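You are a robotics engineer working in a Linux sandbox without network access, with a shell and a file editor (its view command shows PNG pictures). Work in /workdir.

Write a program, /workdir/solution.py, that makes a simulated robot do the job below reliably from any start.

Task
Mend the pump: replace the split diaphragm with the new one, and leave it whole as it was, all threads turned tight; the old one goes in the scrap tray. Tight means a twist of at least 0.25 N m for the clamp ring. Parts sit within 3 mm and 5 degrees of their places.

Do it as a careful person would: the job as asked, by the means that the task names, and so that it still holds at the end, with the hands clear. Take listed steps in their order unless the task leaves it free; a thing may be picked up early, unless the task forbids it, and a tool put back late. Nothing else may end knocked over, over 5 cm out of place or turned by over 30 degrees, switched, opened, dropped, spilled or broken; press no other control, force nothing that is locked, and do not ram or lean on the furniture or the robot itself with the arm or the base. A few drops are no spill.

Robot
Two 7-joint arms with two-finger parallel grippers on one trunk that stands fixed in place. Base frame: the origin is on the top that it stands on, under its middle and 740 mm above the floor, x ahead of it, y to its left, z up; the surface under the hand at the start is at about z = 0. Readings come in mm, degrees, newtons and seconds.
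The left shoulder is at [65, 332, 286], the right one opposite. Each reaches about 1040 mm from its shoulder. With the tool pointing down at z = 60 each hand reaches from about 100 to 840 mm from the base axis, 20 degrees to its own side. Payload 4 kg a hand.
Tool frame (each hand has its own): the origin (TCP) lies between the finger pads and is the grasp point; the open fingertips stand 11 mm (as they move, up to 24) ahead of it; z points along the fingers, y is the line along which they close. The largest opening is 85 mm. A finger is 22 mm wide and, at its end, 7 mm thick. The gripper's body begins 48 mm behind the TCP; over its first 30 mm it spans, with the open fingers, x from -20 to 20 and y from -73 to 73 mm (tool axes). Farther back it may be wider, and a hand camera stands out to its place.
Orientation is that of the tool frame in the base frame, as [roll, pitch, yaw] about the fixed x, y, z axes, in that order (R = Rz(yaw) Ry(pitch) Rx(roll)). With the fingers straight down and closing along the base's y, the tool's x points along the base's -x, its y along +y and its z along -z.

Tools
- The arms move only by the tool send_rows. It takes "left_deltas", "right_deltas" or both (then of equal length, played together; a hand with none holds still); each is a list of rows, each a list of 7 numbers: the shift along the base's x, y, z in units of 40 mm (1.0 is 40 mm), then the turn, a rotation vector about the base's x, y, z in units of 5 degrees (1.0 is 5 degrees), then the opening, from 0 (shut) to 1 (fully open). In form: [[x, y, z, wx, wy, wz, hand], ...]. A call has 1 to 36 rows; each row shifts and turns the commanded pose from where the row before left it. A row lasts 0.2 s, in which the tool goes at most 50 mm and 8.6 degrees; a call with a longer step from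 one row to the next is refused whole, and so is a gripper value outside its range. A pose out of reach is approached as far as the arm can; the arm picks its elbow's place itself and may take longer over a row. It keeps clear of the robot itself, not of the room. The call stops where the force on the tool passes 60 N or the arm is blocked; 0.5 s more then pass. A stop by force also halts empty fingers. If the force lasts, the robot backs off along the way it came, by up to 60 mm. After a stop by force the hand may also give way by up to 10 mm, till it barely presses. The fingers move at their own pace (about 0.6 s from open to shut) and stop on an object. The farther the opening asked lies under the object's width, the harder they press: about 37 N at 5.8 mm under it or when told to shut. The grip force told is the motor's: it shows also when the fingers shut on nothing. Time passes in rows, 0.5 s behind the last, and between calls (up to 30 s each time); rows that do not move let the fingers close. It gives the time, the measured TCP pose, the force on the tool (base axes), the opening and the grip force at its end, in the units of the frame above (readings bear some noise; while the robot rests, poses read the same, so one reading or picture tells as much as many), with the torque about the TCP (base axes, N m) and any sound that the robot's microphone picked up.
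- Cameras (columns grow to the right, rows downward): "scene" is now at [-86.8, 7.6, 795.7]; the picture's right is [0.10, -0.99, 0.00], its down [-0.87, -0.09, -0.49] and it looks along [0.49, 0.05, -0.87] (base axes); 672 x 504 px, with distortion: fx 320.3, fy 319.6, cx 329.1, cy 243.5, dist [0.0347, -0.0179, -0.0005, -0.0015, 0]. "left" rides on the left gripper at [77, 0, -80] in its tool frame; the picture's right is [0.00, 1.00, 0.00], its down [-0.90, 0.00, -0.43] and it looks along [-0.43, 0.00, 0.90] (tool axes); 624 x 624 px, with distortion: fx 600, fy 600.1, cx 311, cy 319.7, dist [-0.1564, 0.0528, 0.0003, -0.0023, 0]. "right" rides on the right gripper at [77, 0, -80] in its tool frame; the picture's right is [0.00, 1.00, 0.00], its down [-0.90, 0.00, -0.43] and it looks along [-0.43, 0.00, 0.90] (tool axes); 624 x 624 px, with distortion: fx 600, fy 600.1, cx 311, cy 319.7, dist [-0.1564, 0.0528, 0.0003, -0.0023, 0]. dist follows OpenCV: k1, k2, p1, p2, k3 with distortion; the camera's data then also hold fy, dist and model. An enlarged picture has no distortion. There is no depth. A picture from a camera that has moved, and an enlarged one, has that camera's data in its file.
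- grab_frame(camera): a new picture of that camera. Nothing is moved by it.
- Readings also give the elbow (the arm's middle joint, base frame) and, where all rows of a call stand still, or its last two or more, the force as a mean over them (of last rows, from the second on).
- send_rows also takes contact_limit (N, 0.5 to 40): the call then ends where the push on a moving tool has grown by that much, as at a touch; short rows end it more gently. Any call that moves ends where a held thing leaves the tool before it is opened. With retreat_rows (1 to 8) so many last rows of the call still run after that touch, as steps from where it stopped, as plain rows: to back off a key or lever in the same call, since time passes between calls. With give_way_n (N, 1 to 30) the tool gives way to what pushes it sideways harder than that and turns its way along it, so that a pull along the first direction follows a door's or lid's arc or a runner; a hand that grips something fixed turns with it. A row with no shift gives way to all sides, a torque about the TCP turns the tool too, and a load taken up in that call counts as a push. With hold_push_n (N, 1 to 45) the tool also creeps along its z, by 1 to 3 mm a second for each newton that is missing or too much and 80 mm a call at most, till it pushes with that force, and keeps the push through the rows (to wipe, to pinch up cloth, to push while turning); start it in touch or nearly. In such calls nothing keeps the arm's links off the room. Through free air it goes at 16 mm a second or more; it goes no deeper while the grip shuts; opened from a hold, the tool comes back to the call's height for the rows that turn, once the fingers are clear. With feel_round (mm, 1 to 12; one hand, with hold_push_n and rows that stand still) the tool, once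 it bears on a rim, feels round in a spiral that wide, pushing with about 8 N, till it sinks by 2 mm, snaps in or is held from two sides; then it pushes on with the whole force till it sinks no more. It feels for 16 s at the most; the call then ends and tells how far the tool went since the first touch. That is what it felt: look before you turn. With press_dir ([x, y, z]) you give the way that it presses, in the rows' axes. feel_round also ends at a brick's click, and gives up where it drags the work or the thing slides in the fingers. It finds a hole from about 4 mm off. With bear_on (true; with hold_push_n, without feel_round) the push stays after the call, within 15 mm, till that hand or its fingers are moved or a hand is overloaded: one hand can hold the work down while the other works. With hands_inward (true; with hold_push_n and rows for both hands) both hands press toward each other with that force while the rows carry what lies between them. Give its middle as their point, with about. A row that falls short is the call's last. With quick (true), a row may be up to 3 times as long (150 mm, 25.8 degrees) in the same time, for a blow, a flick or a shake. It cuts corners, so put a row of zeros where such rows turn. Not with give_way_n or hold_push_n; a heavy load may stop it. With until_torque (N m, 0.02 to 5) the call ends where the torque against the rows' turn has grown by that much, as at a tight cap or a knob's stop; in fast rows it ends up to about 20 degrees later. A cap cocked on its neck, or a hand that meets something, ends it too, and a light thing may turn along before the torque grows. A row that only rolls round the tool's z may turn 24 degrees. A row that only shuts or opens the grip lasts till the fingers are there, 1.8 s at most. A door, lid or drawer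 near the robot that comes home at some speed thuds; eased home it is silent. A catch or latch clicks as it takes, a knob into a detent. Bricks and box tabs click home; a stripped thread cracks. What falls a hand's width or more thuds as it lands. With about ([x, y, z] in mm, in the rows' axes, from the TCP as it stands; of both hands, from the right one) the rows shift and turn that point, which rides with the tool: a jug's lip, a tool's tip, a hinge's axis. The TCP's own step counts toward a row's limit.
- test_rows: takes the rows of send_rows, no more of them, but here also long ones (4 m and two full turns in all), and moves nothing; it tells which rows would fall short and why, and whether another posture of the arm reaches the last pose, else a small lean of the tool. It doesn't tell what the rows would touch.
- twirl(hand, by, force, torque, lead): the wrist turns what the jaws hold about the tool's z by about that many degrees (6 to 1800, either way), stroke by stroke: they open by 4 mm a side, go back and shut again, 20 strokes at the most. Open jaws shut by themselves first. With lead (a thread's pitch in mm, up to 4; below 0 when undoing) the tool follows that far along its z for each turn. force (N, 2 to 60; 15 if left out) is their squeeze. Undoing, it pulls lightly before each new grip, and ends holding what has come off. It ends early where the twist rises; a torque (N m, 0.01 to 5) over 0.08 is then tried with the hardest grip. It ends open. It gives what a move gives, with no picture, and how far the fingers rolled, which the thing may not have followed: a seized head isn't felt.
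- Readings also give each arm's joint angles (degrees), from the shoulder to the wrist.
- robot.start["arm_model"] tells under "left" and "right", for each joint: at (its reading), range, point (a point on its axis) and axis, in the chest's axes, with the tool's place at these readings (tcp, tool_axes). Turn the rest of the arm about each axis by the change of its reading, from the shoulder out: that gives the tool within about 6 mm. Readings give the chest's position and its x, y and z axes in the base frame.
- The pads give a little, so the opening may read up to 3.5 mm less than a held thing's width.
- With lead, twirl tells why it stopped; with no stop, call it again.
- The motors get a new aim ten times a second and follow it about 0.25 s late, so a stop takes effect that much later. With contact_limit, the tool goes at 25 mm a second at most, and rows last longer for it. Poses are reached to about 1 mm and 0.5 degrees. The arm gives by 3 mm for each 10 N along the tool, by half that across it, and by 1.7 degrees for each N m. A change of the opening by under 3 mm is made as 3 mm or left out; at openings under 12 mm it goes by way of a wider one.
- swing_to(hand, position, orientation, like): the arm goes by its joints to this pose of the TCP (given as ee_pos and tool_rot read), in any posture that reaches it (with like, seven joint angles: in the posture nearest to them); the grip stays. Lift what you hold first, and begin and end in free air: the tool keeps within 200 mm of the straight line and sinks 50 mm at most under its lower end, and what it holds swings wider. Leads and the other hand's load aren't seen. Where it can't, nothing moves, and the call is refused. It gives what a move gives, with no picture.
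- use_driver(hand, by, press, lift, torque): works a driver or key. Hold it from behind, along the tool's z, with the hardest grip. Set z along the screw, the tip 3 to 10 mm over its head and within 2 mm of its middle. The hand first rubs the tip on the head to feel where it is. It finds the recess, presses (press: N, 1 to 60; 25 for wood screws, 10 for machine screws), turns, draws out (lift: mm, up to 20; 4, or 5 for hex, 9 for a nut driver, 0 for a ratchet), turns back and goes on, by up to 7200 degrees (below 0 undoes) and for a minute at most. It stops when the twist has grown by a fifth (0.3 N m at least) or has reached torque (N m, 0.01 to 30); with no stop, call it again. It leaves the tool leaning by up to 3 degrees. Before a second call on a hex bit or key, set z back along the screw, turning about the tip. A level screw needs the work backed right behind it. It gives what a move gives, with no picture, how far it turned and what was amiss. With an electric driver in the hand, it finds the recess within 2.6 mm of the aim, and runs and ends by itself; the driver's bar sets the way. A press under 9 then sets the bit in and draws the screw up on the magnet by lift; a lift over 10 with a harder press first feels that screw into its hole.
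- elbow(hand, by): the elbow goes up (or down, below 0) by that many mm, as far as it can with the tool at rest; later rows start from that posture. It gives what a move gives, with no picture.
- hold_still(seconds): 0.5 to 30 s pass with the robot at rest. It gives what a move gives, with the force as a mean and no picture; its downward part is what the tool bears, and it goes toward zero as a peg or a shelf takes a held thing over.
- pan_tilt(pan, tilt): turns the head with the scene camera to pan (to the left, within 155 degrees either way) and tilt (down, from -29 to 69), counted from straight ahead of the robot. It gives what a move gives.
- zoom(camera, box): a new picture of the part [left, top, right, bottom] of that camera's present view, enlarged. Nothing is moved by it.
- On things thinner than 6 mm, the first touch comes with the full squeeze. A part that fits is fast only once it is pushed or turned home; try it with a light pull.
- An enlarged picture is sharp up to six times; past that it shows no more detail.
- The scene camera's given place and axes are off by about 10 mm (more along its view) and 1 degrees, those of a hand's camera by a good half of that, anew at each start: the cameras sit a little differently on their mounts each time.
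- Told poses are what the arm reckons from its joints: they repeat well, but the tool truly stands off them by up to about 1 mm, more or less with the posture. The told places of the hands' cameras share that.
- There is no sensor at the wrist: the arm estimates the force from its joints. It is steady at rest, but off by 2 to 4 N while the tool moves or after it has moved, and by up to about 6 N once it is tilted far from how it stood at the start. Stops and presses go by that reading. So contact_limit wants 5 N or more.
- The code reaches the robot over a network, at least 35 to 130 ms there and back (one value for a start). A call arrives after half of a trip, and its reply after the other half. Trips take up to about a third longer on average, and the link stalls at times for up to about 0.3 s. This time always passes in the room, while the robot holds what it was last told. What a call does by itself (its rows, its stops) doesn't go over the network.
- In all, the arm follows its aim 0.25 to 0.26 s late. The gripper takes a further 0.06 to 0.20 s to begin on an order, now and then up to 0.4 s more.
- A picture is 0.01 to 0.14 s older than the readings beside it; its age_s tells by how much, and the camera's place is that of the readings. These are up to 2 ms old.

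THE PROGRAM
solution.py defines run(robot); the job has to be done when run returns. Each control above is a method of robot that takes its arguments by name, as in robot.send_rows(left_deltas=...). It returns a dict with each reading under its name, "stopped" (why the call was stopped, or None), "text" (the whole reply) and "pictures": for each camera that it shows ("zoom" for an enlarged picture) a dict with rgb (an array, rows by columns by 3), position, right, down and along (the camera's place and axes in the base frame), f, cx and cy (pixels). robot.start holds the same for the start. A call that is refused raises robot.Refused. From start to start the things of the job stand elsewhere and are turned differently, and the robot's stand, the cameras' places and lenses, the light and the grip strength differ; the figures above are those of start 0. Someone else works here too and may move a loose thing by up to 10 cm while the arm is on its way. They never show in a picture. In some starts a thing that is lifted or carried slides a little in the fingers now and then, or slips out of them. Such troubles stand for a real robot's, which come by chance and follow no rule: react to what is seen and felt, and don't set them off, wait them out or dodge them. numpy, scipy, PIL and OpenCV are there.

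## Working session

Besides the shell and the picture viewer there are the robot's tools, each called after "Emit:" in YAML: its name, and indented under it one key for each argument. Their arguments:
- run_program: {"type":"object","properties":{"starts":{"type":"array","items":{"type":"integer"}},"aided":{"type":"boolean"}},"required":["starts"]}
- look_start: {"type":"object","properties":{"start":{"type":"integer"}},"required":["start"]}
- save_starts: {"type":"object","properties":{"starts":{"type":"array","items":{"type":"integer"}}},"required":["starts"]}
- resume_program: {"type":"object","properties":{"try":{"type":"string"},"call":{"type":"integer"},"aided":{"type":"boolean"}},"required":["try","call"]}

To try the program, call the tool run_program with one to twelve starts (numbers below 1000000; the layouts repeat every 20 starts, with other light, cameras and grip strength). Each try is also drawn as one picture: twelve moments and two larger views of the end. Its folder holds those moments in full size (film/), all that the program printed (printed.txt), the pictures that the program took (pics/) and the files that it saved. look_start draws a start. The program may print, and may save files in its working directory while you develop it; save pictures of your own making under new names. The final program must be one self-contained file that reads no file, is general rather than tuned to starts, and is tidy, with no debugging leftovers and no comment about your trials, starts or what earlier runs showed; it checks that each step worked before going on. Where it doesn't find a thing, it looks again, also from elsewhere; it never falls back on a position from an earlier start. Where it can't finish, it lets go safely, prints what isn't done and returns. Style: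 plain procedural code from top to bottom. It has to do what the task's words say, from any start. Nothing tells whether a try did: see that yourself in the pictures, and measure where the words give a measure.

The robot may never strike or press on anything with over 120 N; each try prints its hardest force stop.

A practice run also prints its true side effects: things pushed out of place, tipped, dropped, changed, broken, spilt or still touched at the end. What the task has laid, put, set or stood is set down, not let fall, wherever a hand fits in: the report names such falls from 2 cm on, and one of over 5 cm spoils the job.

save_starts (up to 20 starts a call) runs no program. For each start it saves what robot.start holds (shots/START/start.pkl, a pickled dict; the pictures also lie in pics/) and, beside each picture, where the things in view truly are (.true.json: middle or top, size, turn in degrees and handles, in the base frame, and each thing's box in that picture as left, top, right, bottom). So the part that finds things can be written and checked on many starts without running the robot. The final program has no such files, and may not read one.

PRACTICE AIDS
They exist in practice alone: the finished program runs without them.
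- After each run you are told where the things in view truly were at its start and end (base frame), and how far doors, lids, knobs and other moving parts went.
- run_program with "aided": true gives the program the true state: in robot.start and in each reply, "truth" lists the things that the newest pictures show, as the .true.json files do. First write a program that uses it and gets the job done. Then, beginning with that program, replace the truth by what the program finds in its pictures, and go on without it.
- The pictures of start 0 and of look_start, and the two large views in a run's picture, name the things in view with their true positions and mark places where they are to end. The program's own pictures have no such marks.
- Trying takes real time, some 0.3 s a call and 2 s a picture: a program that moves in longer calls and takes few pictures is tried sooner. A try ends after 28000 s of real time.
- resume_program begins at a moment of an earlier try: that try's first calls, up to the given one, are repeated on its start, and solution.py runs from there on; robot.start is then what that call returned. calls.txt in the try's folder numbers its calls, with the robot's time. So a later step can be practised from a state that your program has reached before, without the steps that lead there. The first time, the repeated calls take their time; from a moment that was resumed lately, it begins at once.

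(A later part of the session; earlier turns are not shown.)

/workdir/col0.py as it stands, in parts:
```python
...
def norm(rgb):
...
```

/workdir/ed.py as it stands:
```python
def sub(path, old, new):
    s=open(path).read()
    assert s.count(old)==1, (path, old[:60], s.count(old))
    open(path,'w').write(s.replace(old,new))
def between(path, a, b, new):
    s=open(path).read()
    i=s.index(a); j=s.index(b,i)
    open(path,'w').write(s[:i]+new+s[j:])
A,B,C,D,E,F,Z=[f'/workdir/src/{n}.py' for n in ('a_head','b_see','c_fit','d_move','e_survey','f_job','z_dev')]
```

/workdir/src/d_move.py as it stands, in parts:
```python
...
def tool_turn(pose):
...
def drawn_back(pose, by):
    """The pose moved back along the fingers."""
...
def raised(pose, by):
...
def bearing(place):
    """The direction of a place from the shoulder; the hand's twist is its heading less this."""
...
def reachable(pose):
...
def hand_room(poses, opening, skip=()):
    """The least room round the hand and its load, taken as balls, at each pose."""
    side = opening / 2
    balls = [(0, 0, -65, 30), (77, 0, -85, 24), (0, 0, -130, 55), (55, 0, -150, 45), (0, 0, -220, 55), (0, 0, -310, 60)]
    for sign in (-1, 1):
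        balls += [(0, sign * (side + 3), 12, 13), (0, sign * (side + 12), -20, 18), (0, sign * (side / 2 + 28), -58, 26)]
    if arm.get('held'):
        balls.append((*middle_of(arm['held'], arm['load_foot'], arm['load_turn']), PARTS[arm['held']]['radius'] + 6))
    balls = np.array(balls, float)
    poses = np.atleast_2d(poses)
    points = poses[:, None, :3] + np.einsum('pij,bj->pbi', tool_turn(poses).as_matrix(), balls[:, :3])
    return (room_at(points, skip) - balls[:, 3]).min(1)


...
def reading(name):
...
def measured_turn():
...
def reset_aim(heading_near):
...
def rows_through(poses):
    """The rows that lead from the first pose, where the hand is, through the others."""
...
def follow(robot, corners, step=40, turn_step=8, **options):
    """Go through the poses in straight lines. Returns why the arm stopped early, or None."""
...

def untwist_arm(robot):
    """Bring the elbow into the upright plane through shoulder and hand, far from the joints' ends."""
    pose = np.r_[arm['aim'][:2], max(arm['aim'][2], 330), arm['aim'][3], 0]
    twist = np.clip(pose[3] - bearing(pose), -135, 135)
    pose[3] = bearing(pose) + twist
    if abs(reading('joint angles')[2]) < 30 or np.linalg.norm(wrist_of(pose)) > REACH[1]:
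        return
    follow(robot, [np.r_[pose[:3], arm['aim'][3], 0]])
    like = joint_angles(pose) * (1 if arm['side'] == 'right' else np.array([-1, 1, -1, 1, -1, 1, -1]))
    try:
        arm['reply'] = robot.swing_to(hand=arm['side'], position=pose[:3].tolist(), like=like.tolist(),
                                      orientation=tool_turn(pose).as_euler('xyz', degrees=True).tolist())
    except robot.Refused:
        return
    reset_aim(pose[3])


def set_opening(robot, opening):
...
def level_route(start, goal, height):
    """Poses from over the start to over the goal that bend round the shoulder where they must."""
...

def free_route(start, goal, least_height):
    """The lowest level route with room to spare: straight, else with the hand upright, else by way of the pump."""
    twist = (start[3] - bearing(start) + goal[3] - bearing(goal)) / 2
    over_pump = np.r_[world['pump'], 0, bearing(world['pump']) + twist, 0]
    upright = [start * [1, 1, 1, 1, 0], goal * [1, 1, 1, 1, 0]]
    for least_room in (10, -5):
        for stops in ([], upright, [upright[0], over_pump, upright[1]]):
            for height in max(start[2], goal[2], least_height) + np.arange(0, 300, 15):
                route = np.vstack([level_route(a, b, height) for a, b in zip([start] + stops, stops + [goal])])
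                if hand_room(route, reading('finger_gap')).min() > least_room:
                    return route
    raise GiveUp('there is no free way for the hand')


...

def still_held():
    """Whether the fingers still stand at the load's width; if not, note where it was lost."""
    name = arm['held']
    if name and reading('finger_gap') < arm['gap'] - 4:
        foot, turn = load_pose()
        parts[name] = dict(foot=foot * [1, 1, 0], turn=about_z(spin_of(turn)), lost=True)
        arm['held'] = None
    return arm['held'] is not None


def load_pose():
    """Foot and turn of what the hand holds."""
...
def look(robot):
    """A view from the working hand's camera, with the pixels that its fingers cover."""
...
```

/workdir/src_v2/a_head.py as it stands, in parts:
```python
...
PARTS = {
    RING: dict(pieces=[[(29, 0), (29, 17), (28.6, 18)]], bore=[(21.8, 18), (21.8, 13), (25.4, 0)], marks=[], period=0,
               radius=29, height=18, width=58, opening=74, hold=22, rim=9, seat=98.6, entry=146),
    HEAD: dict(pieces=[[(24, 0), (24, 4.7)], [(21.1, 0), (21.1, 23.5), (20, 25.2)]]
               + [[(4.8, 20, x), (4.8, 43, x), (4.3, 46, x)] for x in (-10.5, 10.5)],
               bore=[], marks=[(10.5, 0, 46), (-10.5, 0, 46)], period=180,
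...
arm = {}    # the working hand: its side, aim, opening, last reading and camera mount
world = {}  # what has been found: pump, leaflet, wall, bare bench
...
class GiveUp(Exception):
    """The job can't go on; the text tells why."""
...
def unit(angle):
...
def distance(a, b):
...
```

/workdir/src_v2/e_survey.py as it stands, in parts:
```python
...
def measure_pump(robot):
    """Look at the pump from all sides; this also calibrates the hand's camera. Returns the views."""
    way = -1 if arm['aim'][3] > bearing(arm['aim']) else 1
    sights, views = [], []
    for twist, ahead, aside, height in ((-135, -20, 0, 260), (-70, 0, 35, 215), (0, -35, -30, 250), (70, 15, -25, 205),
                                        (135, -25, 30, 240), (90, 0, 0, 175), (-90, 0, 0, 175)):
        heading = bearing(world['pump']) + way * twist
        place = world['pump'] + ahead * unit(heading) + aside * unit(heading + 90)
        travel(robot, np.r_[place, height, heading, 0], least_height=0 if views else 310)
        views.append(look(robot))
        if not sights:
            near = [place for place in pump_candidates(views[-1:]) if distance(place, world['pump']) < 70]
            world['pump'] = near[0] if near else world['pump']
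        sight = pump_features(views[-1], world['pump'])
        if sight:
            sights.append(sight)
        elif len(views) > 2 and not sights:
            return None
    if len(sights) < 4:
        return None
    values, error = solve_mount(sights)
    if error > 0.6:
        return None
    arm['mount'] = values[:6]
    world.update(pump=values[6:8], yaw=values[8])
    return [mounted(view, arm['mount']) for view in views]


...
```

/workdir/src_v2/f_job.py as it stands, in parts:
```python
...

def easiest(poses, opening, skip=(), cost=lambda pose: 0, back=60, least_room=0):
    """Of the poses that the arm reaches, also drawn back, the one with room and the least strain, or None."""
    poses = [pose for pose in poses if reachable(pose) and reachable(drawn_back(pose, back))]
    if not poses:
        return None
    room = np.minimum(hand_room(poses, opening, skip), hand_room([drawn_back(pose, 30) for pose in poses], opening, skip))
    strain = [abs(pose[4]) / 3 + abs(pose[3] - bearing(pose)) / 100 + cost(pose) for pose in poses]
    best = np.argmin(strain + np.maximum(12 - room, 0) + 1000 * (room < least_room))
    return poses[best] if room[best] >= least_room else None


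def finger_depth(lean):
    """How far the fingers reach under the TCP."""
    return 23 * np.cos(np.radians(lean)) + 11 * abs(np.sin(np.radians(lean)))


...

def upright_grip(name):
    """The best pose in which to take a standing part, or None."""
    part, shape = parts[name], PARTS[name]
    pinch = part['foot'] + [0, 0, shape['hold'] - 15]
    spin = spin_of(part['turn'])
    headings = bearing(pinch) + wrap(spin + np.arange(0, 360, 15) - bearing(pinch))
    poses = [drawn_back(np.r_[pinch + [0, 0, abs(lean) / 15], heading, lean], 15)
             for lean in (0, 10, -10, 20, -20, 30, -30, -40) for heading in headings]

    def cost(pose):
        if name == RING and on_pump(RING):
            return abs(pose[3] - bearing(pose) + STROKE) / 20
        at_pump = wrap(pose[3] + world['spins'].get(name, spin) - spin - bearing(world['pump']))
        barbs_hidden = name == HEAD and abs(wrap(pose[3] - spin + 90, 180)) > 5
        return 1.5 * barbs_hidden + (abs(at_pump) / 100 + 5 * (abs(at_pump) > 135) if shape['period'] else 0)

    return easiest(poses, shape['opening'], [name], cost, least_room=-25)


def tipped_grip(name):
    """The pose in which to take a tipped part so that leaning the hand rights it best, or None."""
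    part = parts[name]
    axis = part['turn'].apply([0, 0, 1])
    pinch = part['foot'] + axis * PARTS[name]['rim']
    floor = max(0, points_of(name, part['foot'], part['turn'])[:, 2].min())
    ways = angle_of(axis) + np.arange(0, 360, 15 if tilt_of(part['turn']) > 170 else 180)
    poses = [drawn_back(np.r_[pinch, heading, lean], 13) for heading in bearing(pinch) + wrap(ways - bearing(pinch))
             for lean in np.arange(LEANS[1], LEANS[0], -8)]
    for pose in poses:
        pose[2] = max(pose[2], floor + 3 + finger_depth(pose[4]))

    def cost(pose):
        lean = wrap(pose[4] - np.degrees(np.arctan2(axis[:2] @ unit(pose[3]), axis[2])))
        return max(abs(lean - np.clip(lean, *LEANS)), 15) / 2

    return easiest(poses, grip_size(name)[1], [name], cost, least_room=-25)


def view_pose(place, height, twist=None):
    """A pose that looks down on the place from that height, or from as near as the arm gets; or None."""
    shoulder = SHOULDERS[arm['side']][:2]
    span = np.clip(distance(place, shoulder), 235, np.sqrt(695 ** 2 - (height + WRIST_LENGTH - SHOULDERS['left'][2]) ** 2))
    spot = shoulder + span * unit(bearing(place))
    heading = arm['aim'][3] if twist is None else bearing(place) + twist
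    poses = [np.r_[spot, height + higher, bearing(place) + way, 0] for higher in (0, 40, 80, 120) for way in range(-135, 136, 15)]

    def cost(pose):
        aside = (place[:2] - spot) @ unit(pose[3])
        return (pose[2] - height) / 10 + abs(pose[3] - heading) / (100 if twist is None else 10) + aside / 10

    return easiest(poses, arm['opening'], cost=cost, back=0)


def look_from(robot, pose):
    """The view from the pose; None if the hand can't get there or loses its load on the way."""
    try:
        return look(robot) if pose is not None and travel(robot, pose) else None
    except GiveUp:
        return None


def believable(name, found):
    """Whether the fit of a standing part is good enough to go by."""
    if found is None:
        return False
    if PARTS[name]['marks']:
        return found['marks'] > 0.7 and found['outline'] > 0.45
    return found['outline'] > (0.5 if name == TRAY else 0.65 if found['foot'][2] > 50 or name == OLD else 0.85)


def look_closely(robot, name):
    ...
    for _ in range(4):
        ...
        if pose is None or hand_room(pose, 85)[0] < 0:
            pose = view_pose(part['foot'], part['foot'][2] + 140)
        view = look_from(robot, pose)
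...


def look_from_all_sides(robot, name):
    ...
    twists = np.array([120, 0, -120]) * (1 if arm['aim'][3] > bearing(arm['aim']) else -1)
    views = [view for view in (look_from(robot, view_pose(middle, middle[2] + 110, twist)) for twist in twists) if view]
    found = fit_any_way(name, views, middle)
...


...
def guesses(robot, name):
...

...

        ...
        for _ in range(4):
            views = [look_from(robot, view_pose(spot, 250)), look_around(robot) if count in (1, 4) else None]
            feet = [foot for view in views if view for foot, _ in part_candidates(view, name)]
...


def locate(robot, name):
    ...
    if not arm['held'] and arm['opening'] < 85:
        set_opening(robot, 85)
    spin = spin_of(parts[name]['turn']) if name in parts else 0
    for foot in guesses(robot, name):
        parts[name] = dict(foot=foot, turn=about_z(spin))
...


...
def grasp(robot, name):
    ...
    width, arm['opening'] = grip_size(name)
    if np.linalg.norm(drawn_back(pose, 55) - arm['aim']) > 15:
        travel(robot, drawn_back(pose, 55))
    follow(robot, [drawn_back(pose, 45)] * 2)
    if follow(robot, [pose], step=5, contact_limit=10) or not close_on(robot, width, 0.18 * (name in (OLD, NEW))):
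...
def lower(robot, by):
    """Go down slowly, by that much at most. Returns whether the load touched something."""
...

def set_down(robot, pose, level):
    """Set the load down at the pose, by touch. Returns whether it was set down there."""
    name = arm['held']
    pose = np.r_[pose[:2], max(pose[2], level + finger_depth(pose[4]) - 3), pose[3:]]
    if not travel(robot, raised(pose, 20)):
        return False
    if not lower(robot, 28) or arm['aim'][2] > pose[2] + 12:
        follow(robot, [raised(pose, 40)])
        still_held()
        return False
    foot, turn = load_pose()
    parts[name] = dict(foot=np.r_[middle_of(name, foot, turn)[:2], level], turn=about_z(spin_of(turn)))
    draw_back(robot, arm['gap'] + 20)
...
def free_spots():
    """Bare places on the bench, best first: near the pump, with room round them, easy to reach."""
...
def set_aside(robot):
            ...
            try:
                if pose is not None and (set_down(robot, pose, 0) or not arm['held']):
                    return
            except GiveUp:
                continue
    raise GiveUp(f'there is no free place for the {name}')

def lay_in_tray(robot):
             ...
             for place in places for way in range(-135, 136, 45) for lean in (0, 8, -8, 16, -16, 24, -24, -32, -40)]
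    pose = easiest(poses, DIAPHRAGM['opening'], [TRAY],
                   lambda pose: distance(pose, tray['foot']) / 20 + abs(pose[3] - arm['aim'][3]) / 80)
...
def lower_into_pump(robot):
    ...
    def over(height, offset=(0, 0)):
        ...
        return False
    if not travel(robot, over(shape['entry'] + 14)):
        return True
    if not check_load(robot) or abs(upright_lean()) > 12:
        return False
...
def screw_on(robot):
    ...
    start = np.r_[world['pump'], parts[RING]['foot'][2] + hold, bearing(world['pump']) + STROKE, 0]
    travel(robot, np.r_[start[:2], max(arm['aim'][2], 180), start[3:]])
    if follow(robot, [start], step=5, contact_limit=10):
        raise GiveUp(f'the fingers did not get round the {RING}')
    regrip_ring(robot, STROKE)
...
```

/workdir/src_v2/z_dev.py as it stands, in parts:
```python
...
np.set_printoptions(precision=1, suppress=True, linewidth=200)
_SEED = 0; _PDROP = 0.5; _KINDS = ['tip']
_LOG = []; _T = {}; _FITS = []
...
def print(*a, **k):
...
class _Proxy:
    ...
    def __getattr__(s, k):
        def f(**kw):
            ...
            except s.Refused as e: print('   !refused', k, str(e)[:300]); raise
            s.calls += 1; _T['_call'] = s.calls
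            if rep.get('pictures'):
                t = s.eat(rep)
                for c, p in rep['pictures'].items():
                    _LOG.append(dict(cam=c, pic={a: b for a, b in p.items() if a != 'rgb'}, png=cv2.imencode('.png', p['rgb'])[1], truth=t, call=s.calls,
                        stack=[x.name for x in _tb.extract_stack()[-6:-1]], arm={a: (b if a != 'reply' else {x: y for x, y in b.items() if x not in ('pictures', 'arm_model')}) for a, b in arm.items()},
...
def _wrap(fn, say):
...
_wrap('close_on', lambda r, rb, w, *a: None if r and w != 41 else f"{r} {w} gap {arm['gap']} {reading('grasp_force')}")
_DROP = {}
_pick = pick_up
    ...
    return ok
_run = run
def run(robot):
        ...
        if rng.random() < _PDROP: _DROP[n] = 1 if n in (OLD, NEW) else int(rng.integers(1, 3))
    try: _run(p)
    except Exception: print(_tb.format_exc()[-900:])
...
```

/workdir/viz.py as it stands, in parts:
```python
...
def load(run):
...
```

```bash
cd /workdir && python3 - <<'EOF'
from ed import *
between(D, "def free_route(start", "def still_held():", '''def lowest_route(stops, least_height):
    """Room and poses of the lowest level route by the stops that has room to spare, else of the roomiest."""
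    best = (-np.inf, None)
    for height in max(stops[0][2], stops[-1][2], least_height) + np.arange(0, 300, 15):
        route = np.vstack([level_route(a, b, height) for a, b in zip(stops, stops[1:])])
        room = hand_room(route, reading('finger_gap')).min()
        if room > 10:
            return 10, route
        if room > best[0] + 1:
            best = (room, route)
    return best


def find_route(robot, goal, least_height=0):
    """A free route that the arm can follow: straight, else with the hand upright, else by way of the pump; or None."""
    start = arm['aim']
    if arm['held'] and abs(goal[4] - start[4]) > 15:
        least_height = max(least_height, 80)
    twist = (start[3] - bearing(start) + goal[3] - bearing(goal)) / 2
    over_pump = np.r_[world['pump'], 0, bearing(world['pump']) + twist, 0]
    upright = [start * [1, 1, 1, 1, 0], goal * [1, 1, 1, 1, 0]]
    options = [lowest_route([start, *stops, goal], least_height) for stops in ([], upright, [upright[0], over_pump, upright[1]])]
    least_room = min(hand_room([raised(start, 300), raised(goal, 300)], 85).min(), 0) - 5
    for room, route in sorted(options, key=lambda option: -option[0]):
        poses = np.vstack([start, route[np.linspace(0, len(route) - 1, min(len(route), 35)).astype(int)], goal])
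        if room > least_room and 'fall short' not in robot.test_rows(**rows_through(poses))['text']:
            return route
    return None


def travel(robot, goal, least_height=0):
    """Go to the pose through free air, as low as is clear. Returns whether the hand got there, with its load."""
    route = find_route(robot, goal, least_height)
    if route is None:
        return False
    stopped = follow(robot, [route[0], *route, route[-1], goal], step=30 if arm['held'] else 40)
    askew = np.degrees((measured_turn().inv() * tool_turn(goal)).magnitude())
    if not stopped and (np.linalg.norm(reading('ee_pos') - goal[:3]) > 1.5 or askew > 0.8):
        reset_aim(goal[3])
        stopped = follow(robot, [goal])
    return (not arm['held'] or still_held()) and not stopped


''')
sub(D, '''    for sign in (-1, 1):
        corners = [(x, sign * (gap / 2 + y), z) for x in (-12, 12) for y, z in ((-0.5, tip), (9, tip), (-0.5, -25), (32, -25))]
''', '''    inner = gap / 2 - 0.5 if gap > 15 else 0  # a narrow slot between them is too dark to be of use
    for sign in (-1, 1):
        corners = [(x, sign * y, z) for x in (-12, 12)
                   for y, z in ((inner, tip), (gap / 2 + 9, tip), (inner, -25), (gap / 2 + 32, -25))]
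''')
between(F, "def easiest(", "def finger_depth", '''def easiest(robot, poses, opening, skip=(), cost=lambda pose: 0, back=60, least_room=0):
    """Of the poses that the arm gets to, also drawn back, the one with room and the least strain, or None."""
    poses = [pose for pose in poses if reachable(pose) and reachable(drawn_back(pose, back))]
    if not poses:
        return None
    room = np.minimum(hand_room(poses, opening, skip), hand_room([drawn_back(pose, 30) for pose in poses], opening, skip))
    strain = [abs(pose[4]) / 3 + abs(pose[3] - bearing(pose)) / 100 + cost(pose) for pose in poses]
    ranked = [poses[k] for k in np.argsort(strain + np.maximum(12 - room, 0)) if room[k] >= least_room]
    return next((pose for pose in ranked[:25] if find_route(robot, pose) is not None), None)


''')
s=open(F).read()
s=s.replace("easiest(poses, shape","easiest(robot, poses, shape").replace("easiest(poses, grip_size","easiest(robot, poses, grip_size").replace("easiest(poses, arm[","easiest(robot, poses, arm[").replace("easiest(poses, DIAPH","easiest(robot, poses, DIAPH")
s=s.replace("upright_grip(name)","upright_grip(robot, name)").replace("tipped_grip(name)","tipped_grip(robot, name)")
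s=s.replace("def view_pose(place","def view_pose(robot, place").replace("view_pose(part[","view_pose(robot, part[").replace("view_pose(middle","view_pose(robot, middle").replace("view_pose(spot","view_pose(robot, spot")
open(F,'w').write(s)
between(F, '''    try:
        return look(robot) if pose''', "def believable", '''    return look(robot) if pose is not None and travel(robot, pose) else None


''')
sub(F, '''    if np.linalg.norm(drawn_back(pose, 55) - arm['aim']) > 15:
        travel(robot, drawn_back(pose, 55))
''', '''    if np.linalg.norm(drawn_back(pose, 55) - arm['aim']) > 15 and not travel(robot, drawn_back(pose, 55)):
        return False
''')
between(F, "def set_down(robot", "    foot, turn = load_pose()\n    parts[name] = dict(foot=np.r_[middle_of", '''def set_down(robot, pose, level):
    """Set the load down at the pose, by touch. Returns whether it was set down there."""
    name = arm['held']
    lowest = level + finger_depth(pose[4]) - 3
    pose = np.r_[pose[:2], max(pose[2], lowest), pose[3:]]
    if not travel(robot, raised(pose, 20)):
        return False
    if not lower(robot, pose[2] - lowest + 28) or arm['aim'][2] > pose[2] + 12:
        follow(robot, [raised(pose, 40)])
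        still_held()
        return False
''')
between(F, "            try:\n                if pose is not None and (set_down", "    raise GiveUp(f'there is no free place", '''            if pose is not None and (set_down(robot, pose, 0) or not arm['held']):
                return
''')
sub(F, '''    if not travel(robot, over(shape['entry'] + 14)):
        return True
''', '''    if not travel(robot, over(shape['entry'] + 14)):
        return not arm['held']
''')
sub(F, '''    travel(robot, np.r_[start[:2], max(arm['aim'][2], 180), start[3:]])
    if follow(robot, [start], step=5, contact_limit=10):
''', '''    if not travel(robot, np.r_[start[:2], 180, start[3:]]) or follow(robot, [start], step=5, contact_limit=10):
''')
sub(E, '''        travel(robot, np.r_[place, height, heading, 0], least_height=0 if views else 310)
''', '''        if not travel(robot, np.r_[place, height, heading, 0], least_height=0 if views else 310):
            continue
''')
sub(F, '''        set_opening(robot, 85)
    spin = spin_of''', '''        set_opening(robot, 85)
    untwist_arm(robot, 50)
    spin = spin_of''')
sub(D, '''def untwist_arm(robot):
    """Bring the elbow into the upright plane through shoulder and hand, far from the joints' ends."""''', '''def untwist_arm(robot, allowed=30):
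    """Bring the elbow back into the upright plane through shoulder and hand, if it has swung out farther than allowed."""''')
sub(D, "abs(reading('joint angles')[2]) < 30 or", "abs(reading('joint angles')[2]) < allowed or")
EOF
grep -n "view_pose(\|_grip(\|easiest(" src/f_job.py | cut -c1-150; sed -n '/^def untwist_arm/,/^def set_opening/p' src/d_move.py; grep -h "locate\|set_down" runs/016*/dev.txt | grep -o ' j \[[^]]*\]' | awk '{print $4}' | sort -n | sed -n '1p;2p;3p;$p'
```

```text
19:def easiest(robot, poses, opening, skip=(), cost=lambda pose: 0, back=60, least_room=0):
41:def upright_grip(robot, name):
57:    return easiest(robot, poses, shape['opening'], [name], cost, least_room=-25)
60:def tipped_grip(robot, name):
76:    return easiest(robot, poses, grip_size(name)[1], [name], cost, least_room=-25)
79:def view_pose(robot, place, height, twist=None):
91:    return easiest(robot, poses, arm['opening'], cost=cost, back=0)
112:        pose = None if name == TRAY else upright_grip(robot, name)
115:            pose = view_pose(robot, part['foot'], part['foot'][2] + 140)
141:    views = [view for view in (look_from(robot, view_pose(robot, middle, middle[2] + 110, twist)) for twist in twists) if view]
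171:            views = [look_from(robot, view_pose(robot, spot, 250)), look_around(robot) if count in (1, 4) else None]
213:    pose = tipped_grip(robot, name) if tipped(name) else upright_grip(robot, name)
326:            pose = easiest(robot, poses, arm['gap'] + 20, cost=cost)
341:    pose = easiest(robot, poses, DIAPHRAGM['opening'], [TRAY],
def untwist_arm(robot, allowed=30):
    """Bring the elbow back into the upright plane through shoulder and hand, if it has swung out farther than allowed."""
    pose = np.r_[arm['aim'][:2], max(arm['aim'][2], 330), arm['aim'][3], 0]
    twist = np.clip(pose[3] - bearing(pose), -135, 135)
    pose[3] = bearing(pose) + twist
    if abs(reading('joint angles')[2]) < allowed or np.linalg.norm(wrist_of(pose)) > REACH[1]:
        return
    follow(robot, [np.r_[pose[:3], arm['aim'][3], 0]])
    like = joint_angles(pose) * (1 if arm['side'] == 'right' else np.array([-1, 1, -1, 1, -1, 1, -1]))
    try:
        arm['reply'] = robot.swing_to(hand=arm['side'], position=pose[:3].tolist(), like=like.tolist(),
                                      orientation=tool_turn(pose).as_euler('xyz', degrees=True).tolist())
    except robot.Refused:
        return
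    reset_aim(pose[3])


def set_opening(robot, opening):
-66.7
-61.4
-59.7
54.2
```

```bash
cd /workdir && python3 - <<'EOF'
from ed import *
sub(F, "    untwist_arm(robot, 50)\n", "")
sub(D, '''def untwist_arm(robot, allowed=30):
    """Bring the elbow back into the upright plane through shoulder and hand, if it has swung out farther than allowed."""''', '''def untwist_arm(robot):
    """Bring the elbow into the upright plane through shoulder and hand, far from the joints' ends."""''')
sub(D, "abs(reading('joint angles')[2]) < allowed or", "abs(reading('joint angles')[2]) < 30 or")
between(Z, "_DROP = {}", "_run = run", '''_wrap('travel', lambda r, rb, g, *a, **k: None if r else f"False {g} from {arm['aim']}")
_wrap('easiest', lambda r, *a, **k: 'None False' if r is None else None)
_DROP = {}
_pick = pick_up
def pick_up(robot, name):
    ok = _pick(robot, name)
    _DROP.setdefault(('n', name), 0); _DROP['n', name] += 1
    if ok and _DROP.get(name) == _DROP['n', name]:
        rng = _DROP['rng']; kind = rng.choice(_KINDS)
        if kind == 'carry':
            _DROP['armed'] = name
            return ok
        if kind == 'tip':
            spots = free_spots(); rng.shuffle(spots)
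            lean = -rng.uniform(75, 115)
            cands = [np.r_[s[:2], 75, bearing(s) + w, l] for l in (lean, -85, -70) for s in spots for w in rng.permutation([-90, 90, -60, 60, -120, 120])]
            pose = next((p for p in cands if reachable(p) and hand_room(p, 60)[0] > 15 and find_route(robot, p, 110) is not None), None)
        elif kind == 'pump':
            pose = np.r_[world['pump'] + rng.uniform(5, 60) * unit(rng.uniform(0, 360)), PARTS[name]['entry'] + 14 + PARTS[name]['hold'], bearing(world['pump']) + rng.uniform(-120, 120), 0]
        if pose is not None and travel(robot, pose, 110):
            o = arm['opening']; set_opening(robot, arm['gap'] + 14); follow(robot, [arm['aim']] * 4); set_opening(robot, o)
            print('[dev drop]', name, kind, pose, still_held())
            if kind == 'tip': travel(robot, np.r_[arm['aim'][:2], max(arm['aim'][2], 150), arm['aim'][3], 0])
        else: print('[dev nodrop]', name, pose)
        return arm['held'] is not None
    return ok
class _Dropper:
    def __init__(s, r): s.r = r; s.start = r.start; s.Refused = r.Refused
    def __getattr__(s, k): return getattr(s.r, k)
    def send_rows(s, **kw):
        key = arm['side'] + '_deltas'; rows = kw[key]
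        if not (_DROP.get('armed') and _DROP['armed'] == arm.get('held') and len(kw) == 1 and np.abs(np.array(rows)[:, :2]).sum() > 1.5): return s.r.send_rows(**kw)
        name = _DROP.pop('armed'); k = int(_DROP['rng'].integers(0, max(1, len(rows) - 4))); o = rows[0][6]
        rows = [list(r) for r in rows[:k + 4]]
        for r in rows[k:]: r[6] = min(1, (arm['gap'] + 12) / 85)
        s.r.send_rows(**{key: rows}); rep = s.r.send_rows(**{key: [[0] * 6 + [o]] * 2})
        print('[dev drop]', name, 'carry', k, rep[arm['side'] + '_ee_pos'][2], distance(rep[arm['side'] + '_ee_pos'], world['pump']))
        return dict(rep, stopped='the held thing left the tool')
''')
sub(Z, "    try: _run(p)", "    try: _run(_Dropper(p))")
sub(Z, "_SEED = 0; _PDROP = 0.5; _KINDS = ['tip']", "_SEED = 0; _PDROP = 0.45; _KINDS = ['tip', 'carry']")
sub(Z, "s.calls += 1; _T['_call'] = s.calls\n", "s.calls += 1; _T['_call'] = s.calls\n            if k == 'test_rows':\n                if 'fall short' in rep['text']: print('[test]', rep['text'][rep['text'].find('('):][:100])\n                return rep\n")
EOF
./build.sh f_job.py z_dev.py; cat t5.py
```

```text
1562 ../solution.py
from viz import *
import glob,time,collections
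R=collections.defaultdict(list)
for d in sorted(glob.glob(sys.argv[1])):
    run=d.split('/')[1]; seen=collections.Counter()
    for i,e in enumerate(load(run)):
        if e['stack'][-4:-2]!=['look_closely','look_from'] and e['stack'][-3:-1]!=['look_closely','look_from'] and 'look_closely' not in e['stack'][-3:]: continue
        if 'look_from_all_sides' in e['stack']: continue
        e,rgb,view,T=restore(run,i)
        names=[n for n in parts if np.linalg.norm(drawn_back(np.r_[parts[n]['foot']+[0,0,PARTS[n].get('hold',85)],arm['aim'][3:]],55)[:3]-arm['aim'][:3])<(3 if n!=TRAY else 70) and n in T and 'centre' in T[n] and T[n]['tilt']<5 and np.linalg.norm(tfoot(T[n])-parts[n]['foot'])<15]
        for n in names:
            P=parts[n]['foot'][2]>50; seen[n,P]+=1
            if seen[n,P]>3 or (n==OLD and P): continue
            f=fit_upright(n,view,parts[n]['foot'],spin_of(parts[n]['turn']))
            R[n,P].append((round(float(f['outline']),2),round(float(f['marks']),1),run[-2:],i) if f else (0,0,run[-2:],i))
            if f and n==OLD: parts[n]=dict(f,view=view); R['in tray',0].append((in_tray(n),0,run[-2:],i))
    load.__globals__['_cache'].clear()
for k,v in R.items(): print(k,len(v),sorted(v)[:4],sorted(v,key=lambda x:x[1])[:2] if k[0] in (HEAD,BLOCK) else '')
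```

Emit:
run_program:
  starts: [26,201,202,203,204,205,207,208,209,210,212,217]
  aided: true

```text
start 26: the program ran to its end; ended at 978 s after 658 calls; force stops 0; side effects: none; picture: runs/022_start26/film.png
truly, at the start (base frame, mm): new diaphragm middle [627.0, 426.0, 10.0], turned 64.0 degrees; pump head middle [481.0, 509.0, 123.0], turned 45.0 degrees; clamp ring middle [481.0, 509.0, 101.0], turned 45.0 degrees; scrap tray inside top [269.0, 339.0, 4.0], turned 45.0 degrees; pump leaflet middle [405.0, 689.0, 133.0], turned 48.0 degrees; scrap tray middle [269.0, 339.0, 13.0], turned 45.0 degrees
truly, at the end (base frame, mm): pump head middle [481.0, 509.0, 123.0], turned 45.0 degrees; clamp ring middle [481.0, 509.0, 101.0], turned 48.0 degrees; split diaphragm middle [268.0, 339.0, 14.0], turned 17.0 degrees; scrap tray inside top [269.0, 339.0, 4.0], turned 45.0 degrees
Stopped: the pump head was not found. Not done: tighten the clamp ring.
calls 658 pics 109 clock 977.6 real 835

start 201: the program ran to its end; ended at 569 s after 352 calls; force stops 0; side effects: none; picture: runs/022_start201/film.png
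truly, at the start (base frame, mm): new diaphragm middle [537.0, -424.0, 10.0], turned 16.0 degrees; pump head middle [403.0, -233.0, 123.0], turned -45.0 degrees; clamp ring middle [403.0, -233.0, 101.0], turned -45.0 degrees; scrap tray inside top [233.0, -21.0, 4.0], turned -45.0 degrees; pump leaflet middle [500.0, -30.0, 133.0], turned -40.0 degrees; scrap tray middle [233.0, -21.0, 13.0], turned -45.0 degrees
truly, at the end (base frame, mm): pump head middle [403.0, -233.0, 123.0], turned -45.0 degrees; clamp ring middle [403.0, -233.0, 101.0], turned 71.0 degrees; split diaphragm middle [234.0, -20.0, 14.0], turned 1.0 degrees; scrap tray inside top [233.0, -21.0, 4.0], turned -45.0 degrees; pump leaflet middle [500.0, -30.0, 133.0], turned -40.0 degrees; scrap tray middle [233.0, -21.0, 13.0], turned -45.0 degrees
The pump is mended.
calls 352 pics 45 clock 568.8 real 539

start 202: the program ran to its end; ended at 676 s after 433 calls; force stops 0; side effects: none; picture: runs/022_start202/film.png
truly, at the start (base frame, mm): new diaphragm middle [488.0, -369.0, 10.0], turned -27.0 degrees; pump head middle [332.0, -233.0, 123.0], turned -45.0 degrees; clamp ring middle [332.0, -233.0, 101.0], turned -45.0 degrees; scrap tray inside top [163.0, -21.0, 4.0], turned -45.0 degrees; pump leaflet middle [558.0, -123.0, 133.0], turned -43.0 degrees
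truly, at the end (base frame, mm): pump head middle [333.0, -234.0, 123.0], turned -44.0 degrees; clamp ring middle [332.0, -233.0, 101.0], turned 65.0 degrees; split diaphragm middle [162.0, -21.0, 14.0], turned -33.0 degrees; scrap tray inside top [163.0, -21.0, 4.0], turned -45.0 degrees; pump leaflet middle [558.0, -123.0, 133.0], turned -43.0 degrees; scrap tray middle [163.0, -21.0, 13.0], turned -45.0 degrees
The pump is mended.
calls 433 pics 49 clock 675.5 real 639

start 203: the program ran to its end; ended at 616 s after 402 calls; force stops 0; side effects: none; picture: runs/022_start203/film.png
truly, at the start (base frame, mm): new diaphragm middle [142.0, -170.0, 10.0], turned 120.0 degrees; pump head middle [270.0, -150.0, 123.0], turned -90.0 degrees; clamp ring middle [270.0, -150.0, 101.0], turned -90.0 degrees; scrap tray inside top [300.0, 120.0, 4.0], turned -90.0 degrees; pump leaflet middle [500.0, -229.0, 133.0], turned -98.0 degrees
truly, at the end (base frame, mm): pump head middle [269.0, -150.0, 123.0], turned -87.0 degrees; clamp ring middle [270.0, -150.0, 101.0], turned 36.0 degrees; split diaphragm middle [300.0, 119.0, 14.0], turned -72.0 degrees; scrap tray inside top [300.0, 120.0, 4.0], turned -90.0 degrees; pump leaflet middle [500.0, -229.0, 133.0], turned -98.0 degrees; scrap tray middle [300.0, 120.0, 13.0], turned -90.0 degrees
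The pump is mended.
calls 402 pics 44 clock 616.1 real 574

start 204: the program ran to its end; ended at 531 s after 337 calls; force stops 0; side effects: none; picture: runs/022_start204/film.png
truly, at the start (base frame, mm): new diaphragm middle [257.0, -627.0, 10.0], turned 109.0 degrees; pump head middle [220.0, -500.0, 123.0], turned -90.0 degrees; clamp ring middle [220.0, -500.0, 101.0], turned -90.0 degrees; scrap tray inside top [250.0, -230.0, 4.0], turned -90.0 degrees; pump leaflet middle [485.0, -568.0, 133.0], turned -93.0 degrees; scrap tray middle [250.0, -230.0, 13.0], turned -90.0 degrees
truly, at the end (base frame, mm): pump head middle [221.0, -500.0, 123.0], turned -90.0 degrees; clamp ring middle [220.0, -500.0, 101.0], turned 5.0 degrees; split diaphragm middle [252.0, -229.0, 14.0], turned 105.0 degrees; scrap tray inside top [250.0, -230.0, 4.0], turned -90.0 degrees; pump leaflet middle [485.0, -568.0, 133.0], turned -93.0 degrees; scrap tray middle [250.0, -230.0, 13.0], turned -90.0 degrees; fuse block middle [275.0, 338.0, 9.0], turned -90.0 degrees
The pump is mended.
calls 337 pics 42 clock 530.8 real 522

start 205: the program ran to its end; ended at 1088 s after 823 calls; force stops 0; side effects: none; picture: runs/022_start205/film.png
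truly, at the start (base frame, mm): new diaphragm middle [389.0, -280.0, 10.0], turned -83.0 degrees; pump head middle [332.0, -163.0, 123.0], turned -45.0 degrees; clamp ring middle [332.0, -163.0, 101.0], turned -45.0 degrees; scrap tray inside top [163.0, 49.0, 4.0], turned -45.0 degrees; pump leaflet middle [595.0, -69.0, 133.0], turned -60.0 degrees
truly, at the end (base frame, mm): new diaphragm middle [333.0, -162.0, 98.0], turned -45.0 degrees; pump head middle [332.0, -163.0, 123.0], turned -45.0 degrees; clamp ring middle [332.0, -163.0, 101.0], turned 71.0 degrees; split diaphragm middle [163.0, 52.0, 14.0], turned -108.0 degrees; scrap tray inside top [163.0, 50.0, 4.0], turned -45.0 degrees; pump leaflet middle [595.0, -69.0, 133.0], turned -60.0 degrees; scrap tray middle [163.0, 50.0, 13.0], turned -45.0 degrees
The pump is mended.
calls 823 pics 71 clock 1087.8 real 986

start 207: the program ran to its end; ended at 505 s after 324 calls; force stops 0; side effects: none; picture: runs/022_start207/film.png
truly, at the start (base frame, mm): new diaphragm middle [398.0, -155.0, 10.0], turned -89.0 degrees; pump head middle [438.0, -269.0, 123.0], turned -45.0 degrees; clamp ring middle [438.0, -269.0, 101.0], turned -45.0 degrees; scrap tray inside top [269.0, -57.0, 4.0], turned -45.0 degrees; pump leaflet middle [619.0, -82.0, 133.0], turned -50.0 degrees; scrap tray middle [269.0, -57.0, 13.0], turned -45.0 degrees
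truly, at the end (base frame, mm): new diaphragm middle [439.0, -269.0, 98.0], turned -113.0 degrees; pump head middle [438.0, -269.0, 123.0], turned -45.0 degrees; clamp ring middle [438.0, -269.0, 101.0], turned 66.0 degrees; split diaphragm middle [269.0, -55.0, 14.0], turned -6.0 degrees; scrap tray inside top [269.0, -57.0, 4.0], turned -45.0 degrees; pump leaflet middle [619.0, -82.0, 133.0], turned -50.0 degrees; scrap tray middle [269.0, -57.0, 13.0], turned -45.0 degrees
The pump is mended.
calls 324 pics 38 clock 505.0 real 492

start 208: the program ran to its end; ended at 570 s after 367 calls; force stops 0; side effects: none; picture: runs/022_start208/film.png
truly, at the start (base frame, mm): new diaphragm middle [408.0, -165.0, 10.0], turned -68.0 degrees; pump head middle [270.0, -150.0, 123.0], turned -90.0 degrees; clamp ring middle [270.0, -150.0, 101.0], turned -90.0 degrees; scrap tray inside top [300.0, 120.0, 4.0], turned -90.0 degrees; pump leaflet middle [568.0, -210.0, 133.0], turned -88.0 degrees
truly, at the end (base frame, mm): pump head middle [270.0, -150.0, 123.0], turned -90.0 degrees; clamp ring middle [270.0, -150.0, 101.0], turned 16.0 degrees; split diaphragm middle [301.0, 120.0, 14.0], turned -72.0 degrees; scrap tray inside top [300.0, 120.0, 4.0], turned -90.0 degrees; pump leaflet middle [568.0, -210.0, 133.0], turned -88.0 degrees; scrap tray middle [300.0, 120.0, 13.0], turned -90.0 degrees
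The pump is mended.
calls 367 pics 38 clock 570.1 real 546

start 209: the program ran to its end; ended at 491 s after 303 calls; force stops 0; side effects: none; picture: runs/022_start209/film.png
truly, at the start (base frame, mm): new diaphragm middle [136.0, -181.0, 10.0], turned 61.0 degrees; pump head middle [270.0, -150.0, 123.0], turned -90.0 degrees; clamp ring middle [270.0, -150.0, 101.0], turned -90.0 degrees; scrap tray inside top [300.0, 120.0, 4.0], turned -90.0 degrees; pump leaflet middle [519.0, -46.0, 133.0], turned -79.0 degrees; scrap tray middle [300.0, 120.0, 13.0], turned -90.0 degrees
truly, at the end (base frame, mm): pump head middle [270.0, -150.0, 123.0], turned -90.0 degrees; clamp ring middle [270.0, -150.0, 101.0], turned 15.0 degrees; split diaphragm middle [299.0, 120.0, 14.0], turned -72.0 degrees; scrap tray inside top [300.0, 120.0, 4.0], turned -90.0 degrees; pump leaflet middle [519.0, -46.0, 133.0], turned -79.0 degrees; scrap tray middle [300.0, 120.0, 13.0], turned -90.0 degrees
The pump is mended.
calls 303 pics 35 clock 491.4 real 467

start 210: the program ran to its end; ended at 473 s after 275 calls; force stops 0; side effects: none; picture: runs/022_start210/film.png
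truly, at the start (base frame, mm): new diaphragm middle [240.0, -89.0, 10.0], turned 113.0 degrees; pump head middle [270.0, 50.0, 123.0], turned -90.0 degrees; clamp ring middle [270.0, 50.0, 101.0], turned -90.0 degrees; scrap tray inside top [300.0, 320.0, 4.0], turned -90.0 degrees; pump leaflet middle [498.0, 152.0, 133.0], turned -83.0 degrees; scrap tray middle [300.0, 320.0, 13.0], turned -90.0 degrees
truly, at the end (base frame, mm): pump head middle [270.0, 50.0, 123.0], turned -90.0 degrees; clamp ring middle [270.0, 50.0, 101.0], turned 30.0 degrees; split diaphragm middle [312.0, 320.0, 14.0], turned -78.0 degrees; scrap tray inside top [300.0, 320.0, 4.0], turned -90.0 degrees; pump leaflet middle [498.0, 152.0, 133.0], turned -83.0 degrees; scrap tray middle [300.0, 320.0, 13.0], turned -90.0 degrees
The pump is mended.
calls 275 pics 32 clock 472.9 real 461

start 212: the program ran to its end; ended at 267 s after 173 calls; force stops 0; side effects: none; picture: runs/022_start212/film.png
truly, at the start (base frame, mm): new diaphragm middle [216.0, -127.0, 10.0], turned 44.0 degrees; pump head middle [220.0, 0.0, 123.0], turned -90.0 degrees; clamp ring middle [220.0, 0.0, 101.0], turned -90.0 degrees; scrap tray inside top [250.0, 270.0, 4.0], turned -90.0 degrees; pump leaflet middle [494.0, -37.0, 133.0], turned -93.0 degrees; scrap tray middle [250.0, 270.0, 13.0], turned -90.0 degrees
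truly, at the end (base frame, mm): new diaphragm middle [153.0, -289.0, 11.0], turned -39.0 degrees; valve block middle [30.0, 160.0, 12.0], turned -26.0 degrees; pump head middle [301.0, 130.0, 23.0], turned -88.0 degrees; clamp ring middle [141.0, 140.0, 9.0], turned 47.0 degrees; split diaphragm middle [251.0, 270.0, 14.0], turned -77.0 degrees; scrap tray inside top [250.0, 270.0, 4.0], turned -90.0 degrees; pump leaflet middle [494.0, -37.0, 133.0], turned -93.0 degrees
Stopped: the new diaphragm is out of reach. Not done: put in the new diaphragm; put in the valve block; put in the pump head; put in the clamp ring; tighten the clamp ring.
calls 173 pics 22 clock 266.7 real 254

start 217: the program ran to its end; ended at 626 s after 421 calls; force stops 0; side effects: none; picture: runs/022_start217/film.png
truly, at the start (base frame, mm): new diaphragm middle [274.0, -25.0, 10.0], turned 134.0 degrees; pump head middle [270.0, -150.0, 123.0], turned -90.0 degrees; clamp ring middle [270.0, -150.0, 101.0], turned -90.0 degrees; scrap tray inside top [300.0, 120.0, 4.0], turned -90.0 degrees; pump leaflet middle [544.0, -43.0, 133.0], turned -89.0 degrees; scrap tray middle [300.0, 120.0, 13.0], turned -90.0 degrees
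truly, at the end (base frame, mm): valve block middle [20.0, -159.0, 12.0], turned -176.0 degrees; pump head middle [136.0, -29.0, 23.0], turned -105.0 degrees; clamp ring middle [130.0, -149.0, 9.0], turned 9.0 degrees; split diaphragm middle [299.0, 120.0, 14.0], turned -72.0 degrees; scrap tray inside top [300.0, 120.0, 4.0], turned -90.0 degrees
Stopped: the valve block could not be seated. Not done: put in the valve block; put in the pump head; put in the clamp ring; tighten the clamp ring.
calls 421 pics 46 clock 626.1 real 532
```

```bash
cd /workdir && cat > rep2.sh <<'EOF'
#!/bin/sh
for d in "$@"; do echo "== $d"; grep -E 'dev drop|^   !|False|FAILED|Stopped|Trace|Error|dev |tilt ([1-9][0-9]+) |not clear' $d/dev.txt | grep -v "heard: thud" | sed -E 's/ fits \[.*//; s/; the commanded.*//; s/approached as far as the arm can//; s/ j \[.*//; s/ spin [-0-9.]+ T/ T/; s/ yaw [-0-9.]+//; s/ +/ /g' | cut -c1-150; done
EOF
./rep2.sh runs/022_start{26,205,212,217,203,202}
```

```text
== runs/022_start26
[dev drop] valve block tip [610. 310. 75. 87.7 -83.4] False
[131|16] locate valve block [615.4 329.7 22.1] tilt 101 fit 0.85 m0.0 | err [-0.9 -0.5 0.9] T tilt 102 z -6.0
[dev drop] new diaphragm tip [540. 240. 75. 79. -85.3] False
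[197|26] locate new diaphragm [580.5 327.3 16.7] tilt 135 fit 0.90 m0.0 | err [-1.9 -0.6 -0.3] T tilt 133 z -14.0
[227|30] locate new diaphragm [660.8 497.3 16.8] tilt 135 fit 0.97 m0.0 | err [-0.4 -1.5 -0.3] T tilt 134 z -14.0
[234|30] easiest None False
[234|30] easiest None False
[234|30] easiest None False
[234|30] easiest None False
[234|30] easiest None False
 !stop 237 stopped in row 15 (left hand): the held thing left the tool
[237|30] travel False [536.3 221.6 41.5 79. -60. ] from [621. 401.1 95. -22.9 1.6]
[237|30] set_down False pose [536.3 221.6 21.5 79. -60. ]
[280|38] locate valve block [620.9 329.3 21.5] tilt 101 fit 0.99 m0.0 | err [-1. -1. 0.3] T tilt 102 z -9.0
 !stop 329 stopped in row 6 (left hand): the held thing left the tool
[329|42] travel False [550. 320. 75. 88.6 -85. ] from [520.5 358. 110. -49.9 -3.6]
[dev nodrop] pump head [550. 320. 75. 88.6 -85. ]
[350|47] locate pump head [614.1 362. 32. ] tilt 126 fit 0.99 m0.0 | err [-1.3 -0.5 0.3] T tilt 127 z -15.0
 !stop 360 stopped in row 21 (left hand): the held thing left the tool
[360|47] travel False [542.2 357.7 48.4 95.8 -60. ] from [542.2 357.7 56.9 95.8 -60. ]
[360|47] set_down False pose [542.2 357.7 28.4 95.8 -60. ]
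[dev drop] clamp ring carry 12 212.1 14.539018085109824
[411|55] travel False [479.1 508.4 181.9 23.1 0.1] from [490.9 517.2 211.9 23.5 0.1]
[515|72] look_from_all_sides pump head False
[515|72] look_closely pump head FAILED
[535|77] look_from_all_sides pump head False
[535|77] look_closely pump head FAILED
[543|79] look_closely pump head FAILED
[563|84] look_from_all_sides pump head False
[563|84] look_closely pump head FAILED
[571|86] look_closely pump head FAILED
[584|90] look_closely pump head FAILED
[634|103] easiest None False
[642|105] easiest None False
[647|106] easiest None False
[647|106] easiest None False
[647|106] look_closely pump head FAILED
[651|107] easiest None False
[651|107] easiest None False
[651|107] look_closely pump head FAILED
Stopped: the pump head was not found. Not done: tighten the clamp ring.
== runs/022_start205
[dev drop] split diaphragm tip [ 540. -380. 75. 84.2 -84. ] False
[151|18] locate split diaphragm [ 571.5 -295.2 17.2] tilt 134 fit 0.94 m0.0 | err [ 1.8 1.1 -0.8] T tilt 134 z -11.0
[158|18] easiest None False
[158|18] easiest None False
[185|23] locate split diaphragm [ 562.9 -353.5 17.1] tilt 134 fit 0.94 m0.0 | err [ 0.8 -0. 0.2] T tilt 134 z -14.0
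[216|27] locate split diaphragm [242. -72.6 15.8] tilt 135 fit 0.95 m0.0 | err [ 0.2 1.1 -1.2] T tilt 133 z -14.0
[224|27] easiest None False
[224|27] easiest None False
[dev drop] valve block carry 5 171.6 134.53976858730002
[454|40] travel False [ 333.8 -161.2 156.1 29.7 -0.2] from [ 356.7 -293.6 171.1 6.4 -0.1]
[490|45] locate valve block [ 373.2 -350.1 21.7] tilt 178 fit 0.84 m0.0 | err [ 0.3 0.4 -1.8] T tilt 180 z 0.0
[497|45] easiest None False
[497|45] easiest None False
[497|45] easiest None False
[497|45] easiest None False
[497|45] easiest None False
[497|45] easiest None False
[497|45] easiest None False
[497|45] easiest None False
[497|45] easiest None False
[497|45] easiest None False
[541|49] locate valve block [ 467.5 -412.5 20.7] tilt 100 fit 0.83 m0.0 | err [ 1.4 1.7 -0.3] T tilt 102 z -3.0
[548|49] easiest None False
[548|49] easiest None False
[548|49] easiest None False
[548|49] easiest None False
[548|49] easiest None False
[548|49] easiest None False
[548|49] easiest None False
[548|49] easiest None False
[548|49] easiest None False
[548|49] easiest None False
[559|49] travel False [ 470.2 -400.4 88.5 -88.7 0. ] from [ 462. -447.3 70.8 80.5 -42. ]
[559|49] look_closely valve block FAILED
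[577|51] travel False [ 333.9 -160.9 156. -90.2 -0.4] from [ 470.9 -418.4 53.5 36.8 0. ]
[598|53] check_load valve block False [-0.4 -0.2 33.3] tilt 0.1
 ! 756 send_rows ['right hand out of reach, : row 26 (row 26: joint 6, 7 at its end (1 is at the shoulder); short by 1.0 mm and 3.0 degre']
== runs/022_start212
[dev nodrop] pump head None
[dev drop] new diaphragm carry 8 160.8 0.260244616035927
[149|16] travel False [220.5 0.4 146.1 64.9 0.1] from [220.5 0.4 160.7 64.9 0.1]
[154|17] easiest None False
[170|21] locate new diaphragm [ 145.2 -286.7 14.3] tilt 135 fit 0.93 m0.0 | err [-2.5 -2.4 -3.8] T tilt 134 z -11.0
[170|21] easiest None False
Stopped: the new diaphragm is out of reach. Not done: put in the new diaphragm; put in the valve block; put in the pump head; put in the clamp ring; t
== runs/022_start217
[dev drop] new diaphragm carry 6 161.2 0.9135539523502623
[151|16] travel False [ 270.2 -151.2 146.1 -67. -0.1] from [ 270.2 -151.2 161.1 -67. -0.1]
[173|21] locate new diaphragm [179.2 -14.4 17. ] tilt 135 fit 0.88 m0.0 | err [ 0.8 -2. 0. ] T tilt 134 z -15.0
[180|21] grasp new diaphragm False aim [219.7 -30.2 85.2 -21.3 32. ] gap 59.2 0.1
[198|25] locate new diaphragm [179.3 -14.5 16.7] tilt 135 fit 0.93 m0.0 | err [ 0.9 -2. -0.4] T tilt 134 z -15.0
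[205|25] grasp new diaphragm False aim [218.9 -29.8 83.7 -21.2 32. ] gap 59.2 0.0
[223|29] locate new diaphragm [179.2 -14.6 17.2] tilt 135 fit 0.91 m0.0 | err [ 0.8 -2.2 0.2] T tilt 134 z -15.0
[230|29] grasp new diaphragm False aim [217.7 -29.4 81.5 -21.1 32. ] gap 59.2 0.0
[248|33] locate new diaphragm [179.2 -14.6 16.9] tilt 134 fit 0.94 m0.0 | err [ 0.9 -2.2 -0.1] T tilt 134 z -15.0
[255|33] easiest None False
[255|33] easiest None False
[255|33] easiest None False
[255|33] easiest None False
[255|33] easiest None False
[255|33] easiest None False
[255|33] easiest None False
[298|38] travel False [ 270. -151. 155.4 -54.1 0.1] from [ 19.6 -160. 53.5 -140.4 0. ]
[314|39] travel False [ 270.1 -151.2 155.5 -54.1 0. ] from [ 21. -159.9 53.5 -140.4 0. ]
[330|40] travel False [ 269.9 -151.2 155.6 -39.3 0. ] from [ 20.2 -160.4 53.5 -125.7 0. ]
[346|41] travel False [ 270.2 -151.4 155.3 -54.2 0. ] from [ 20.2 -160.2 53.5 -140.2 0. ]
[362|42] travel False [ 270. -151.2 155.8 -39. 0. ] from [ 20.4 -160.1 53.5 -125.3 0. ]
[380|43] travel False [ 270.2 -151.5 155.7 -39.1 -0. ] from [ 20.1 -159.9 53.5 -125.2 0. ]
[396|44] travel False [ 270.3 -151.5 155.8 -54.1 -0. ] from [ 19.9 -160.5 53.5 -140.3 0. ]
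[412|45] travel False [ 269.8 -150.9 155.6 -54.3 0.1] from [ 20.4 -160.1 53.5 -140.5 0. ]
Stopped: the valve block could not be seated. Not done: put in the valve block; put in the pump head; put in the clamp ring; tighten the clamp ring.
== runs/022_start203
[dev drop] valve block carry 5 170.3 43.65774023870974
[176|20] travel False [ 270.2 -150.7 155.7 -68.7 -0. ] from [ 270. -107. 170.7 -65.5 0. ]
[197|25] locate valve block [280.3 -66.3 22.6] tilt 178 fit 0.95 m0.0 | err [ 0.2 0. -0.9] T tilt 180 z 0.0
[210|25] easiest None False
[210|25] easiest None False
[216|25] easiest None False
[216|25] easiest None False
[216|25] easiest None False
[216|25] easiest None False
[246|29] locate valve block [ 36.8 -153.6 21.6] tilt 101 fit 0.91 m0.0 | err [ 0.8 -0.2 0.4] T tilt 102 z -11.0
 ! 259 send_rows ["left hand out of reach, : row 2 (row 2: the arm would meet the robot's body; short by 6.0 mm and 0.0 degrees)"]
[282|31] check_load valve block False [-0.4 0.2 33.3] tilt 0.1
== runs/022_start202
[dev drop] new diaphragm carry 5 161.1 113.9668016307423
[147|16] travel False [ 332.5 -233.7 146.2 20.2 0.1] from [ 418.7 -308.9 161.2 4.9 0. ]
[168|21] locate new diaphragm [ 426.4 -358.6 17.3] tilt 135 fit 0.93 m0.0 | err [ 1.1 -0.7 -0.8] T tilt 134 z -16.0
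[175|21] easiest None False
[dev drop] valve block tip [ 540. -450. 75. 76. -83.3] False
[257|31] locate valve block [ 540. -457. 22.8] tilt 180 fit 0.97 m0.0 | err [ 0.9 0. -0.7] T tilt 180 z 0.0
[264|31] easiest None False
[264|31] easiest None False
[264|31] easiest None False
[287|35] locate valve block [ 535.7 -456.1 22.1] tilt 101 fit 0.87 m0.0 | err [1. 0.7 0.9] T tilt 102 z -5.0
[294|35] easiest None False
[294|35] easiest None False
[294|35] easiest None False
```

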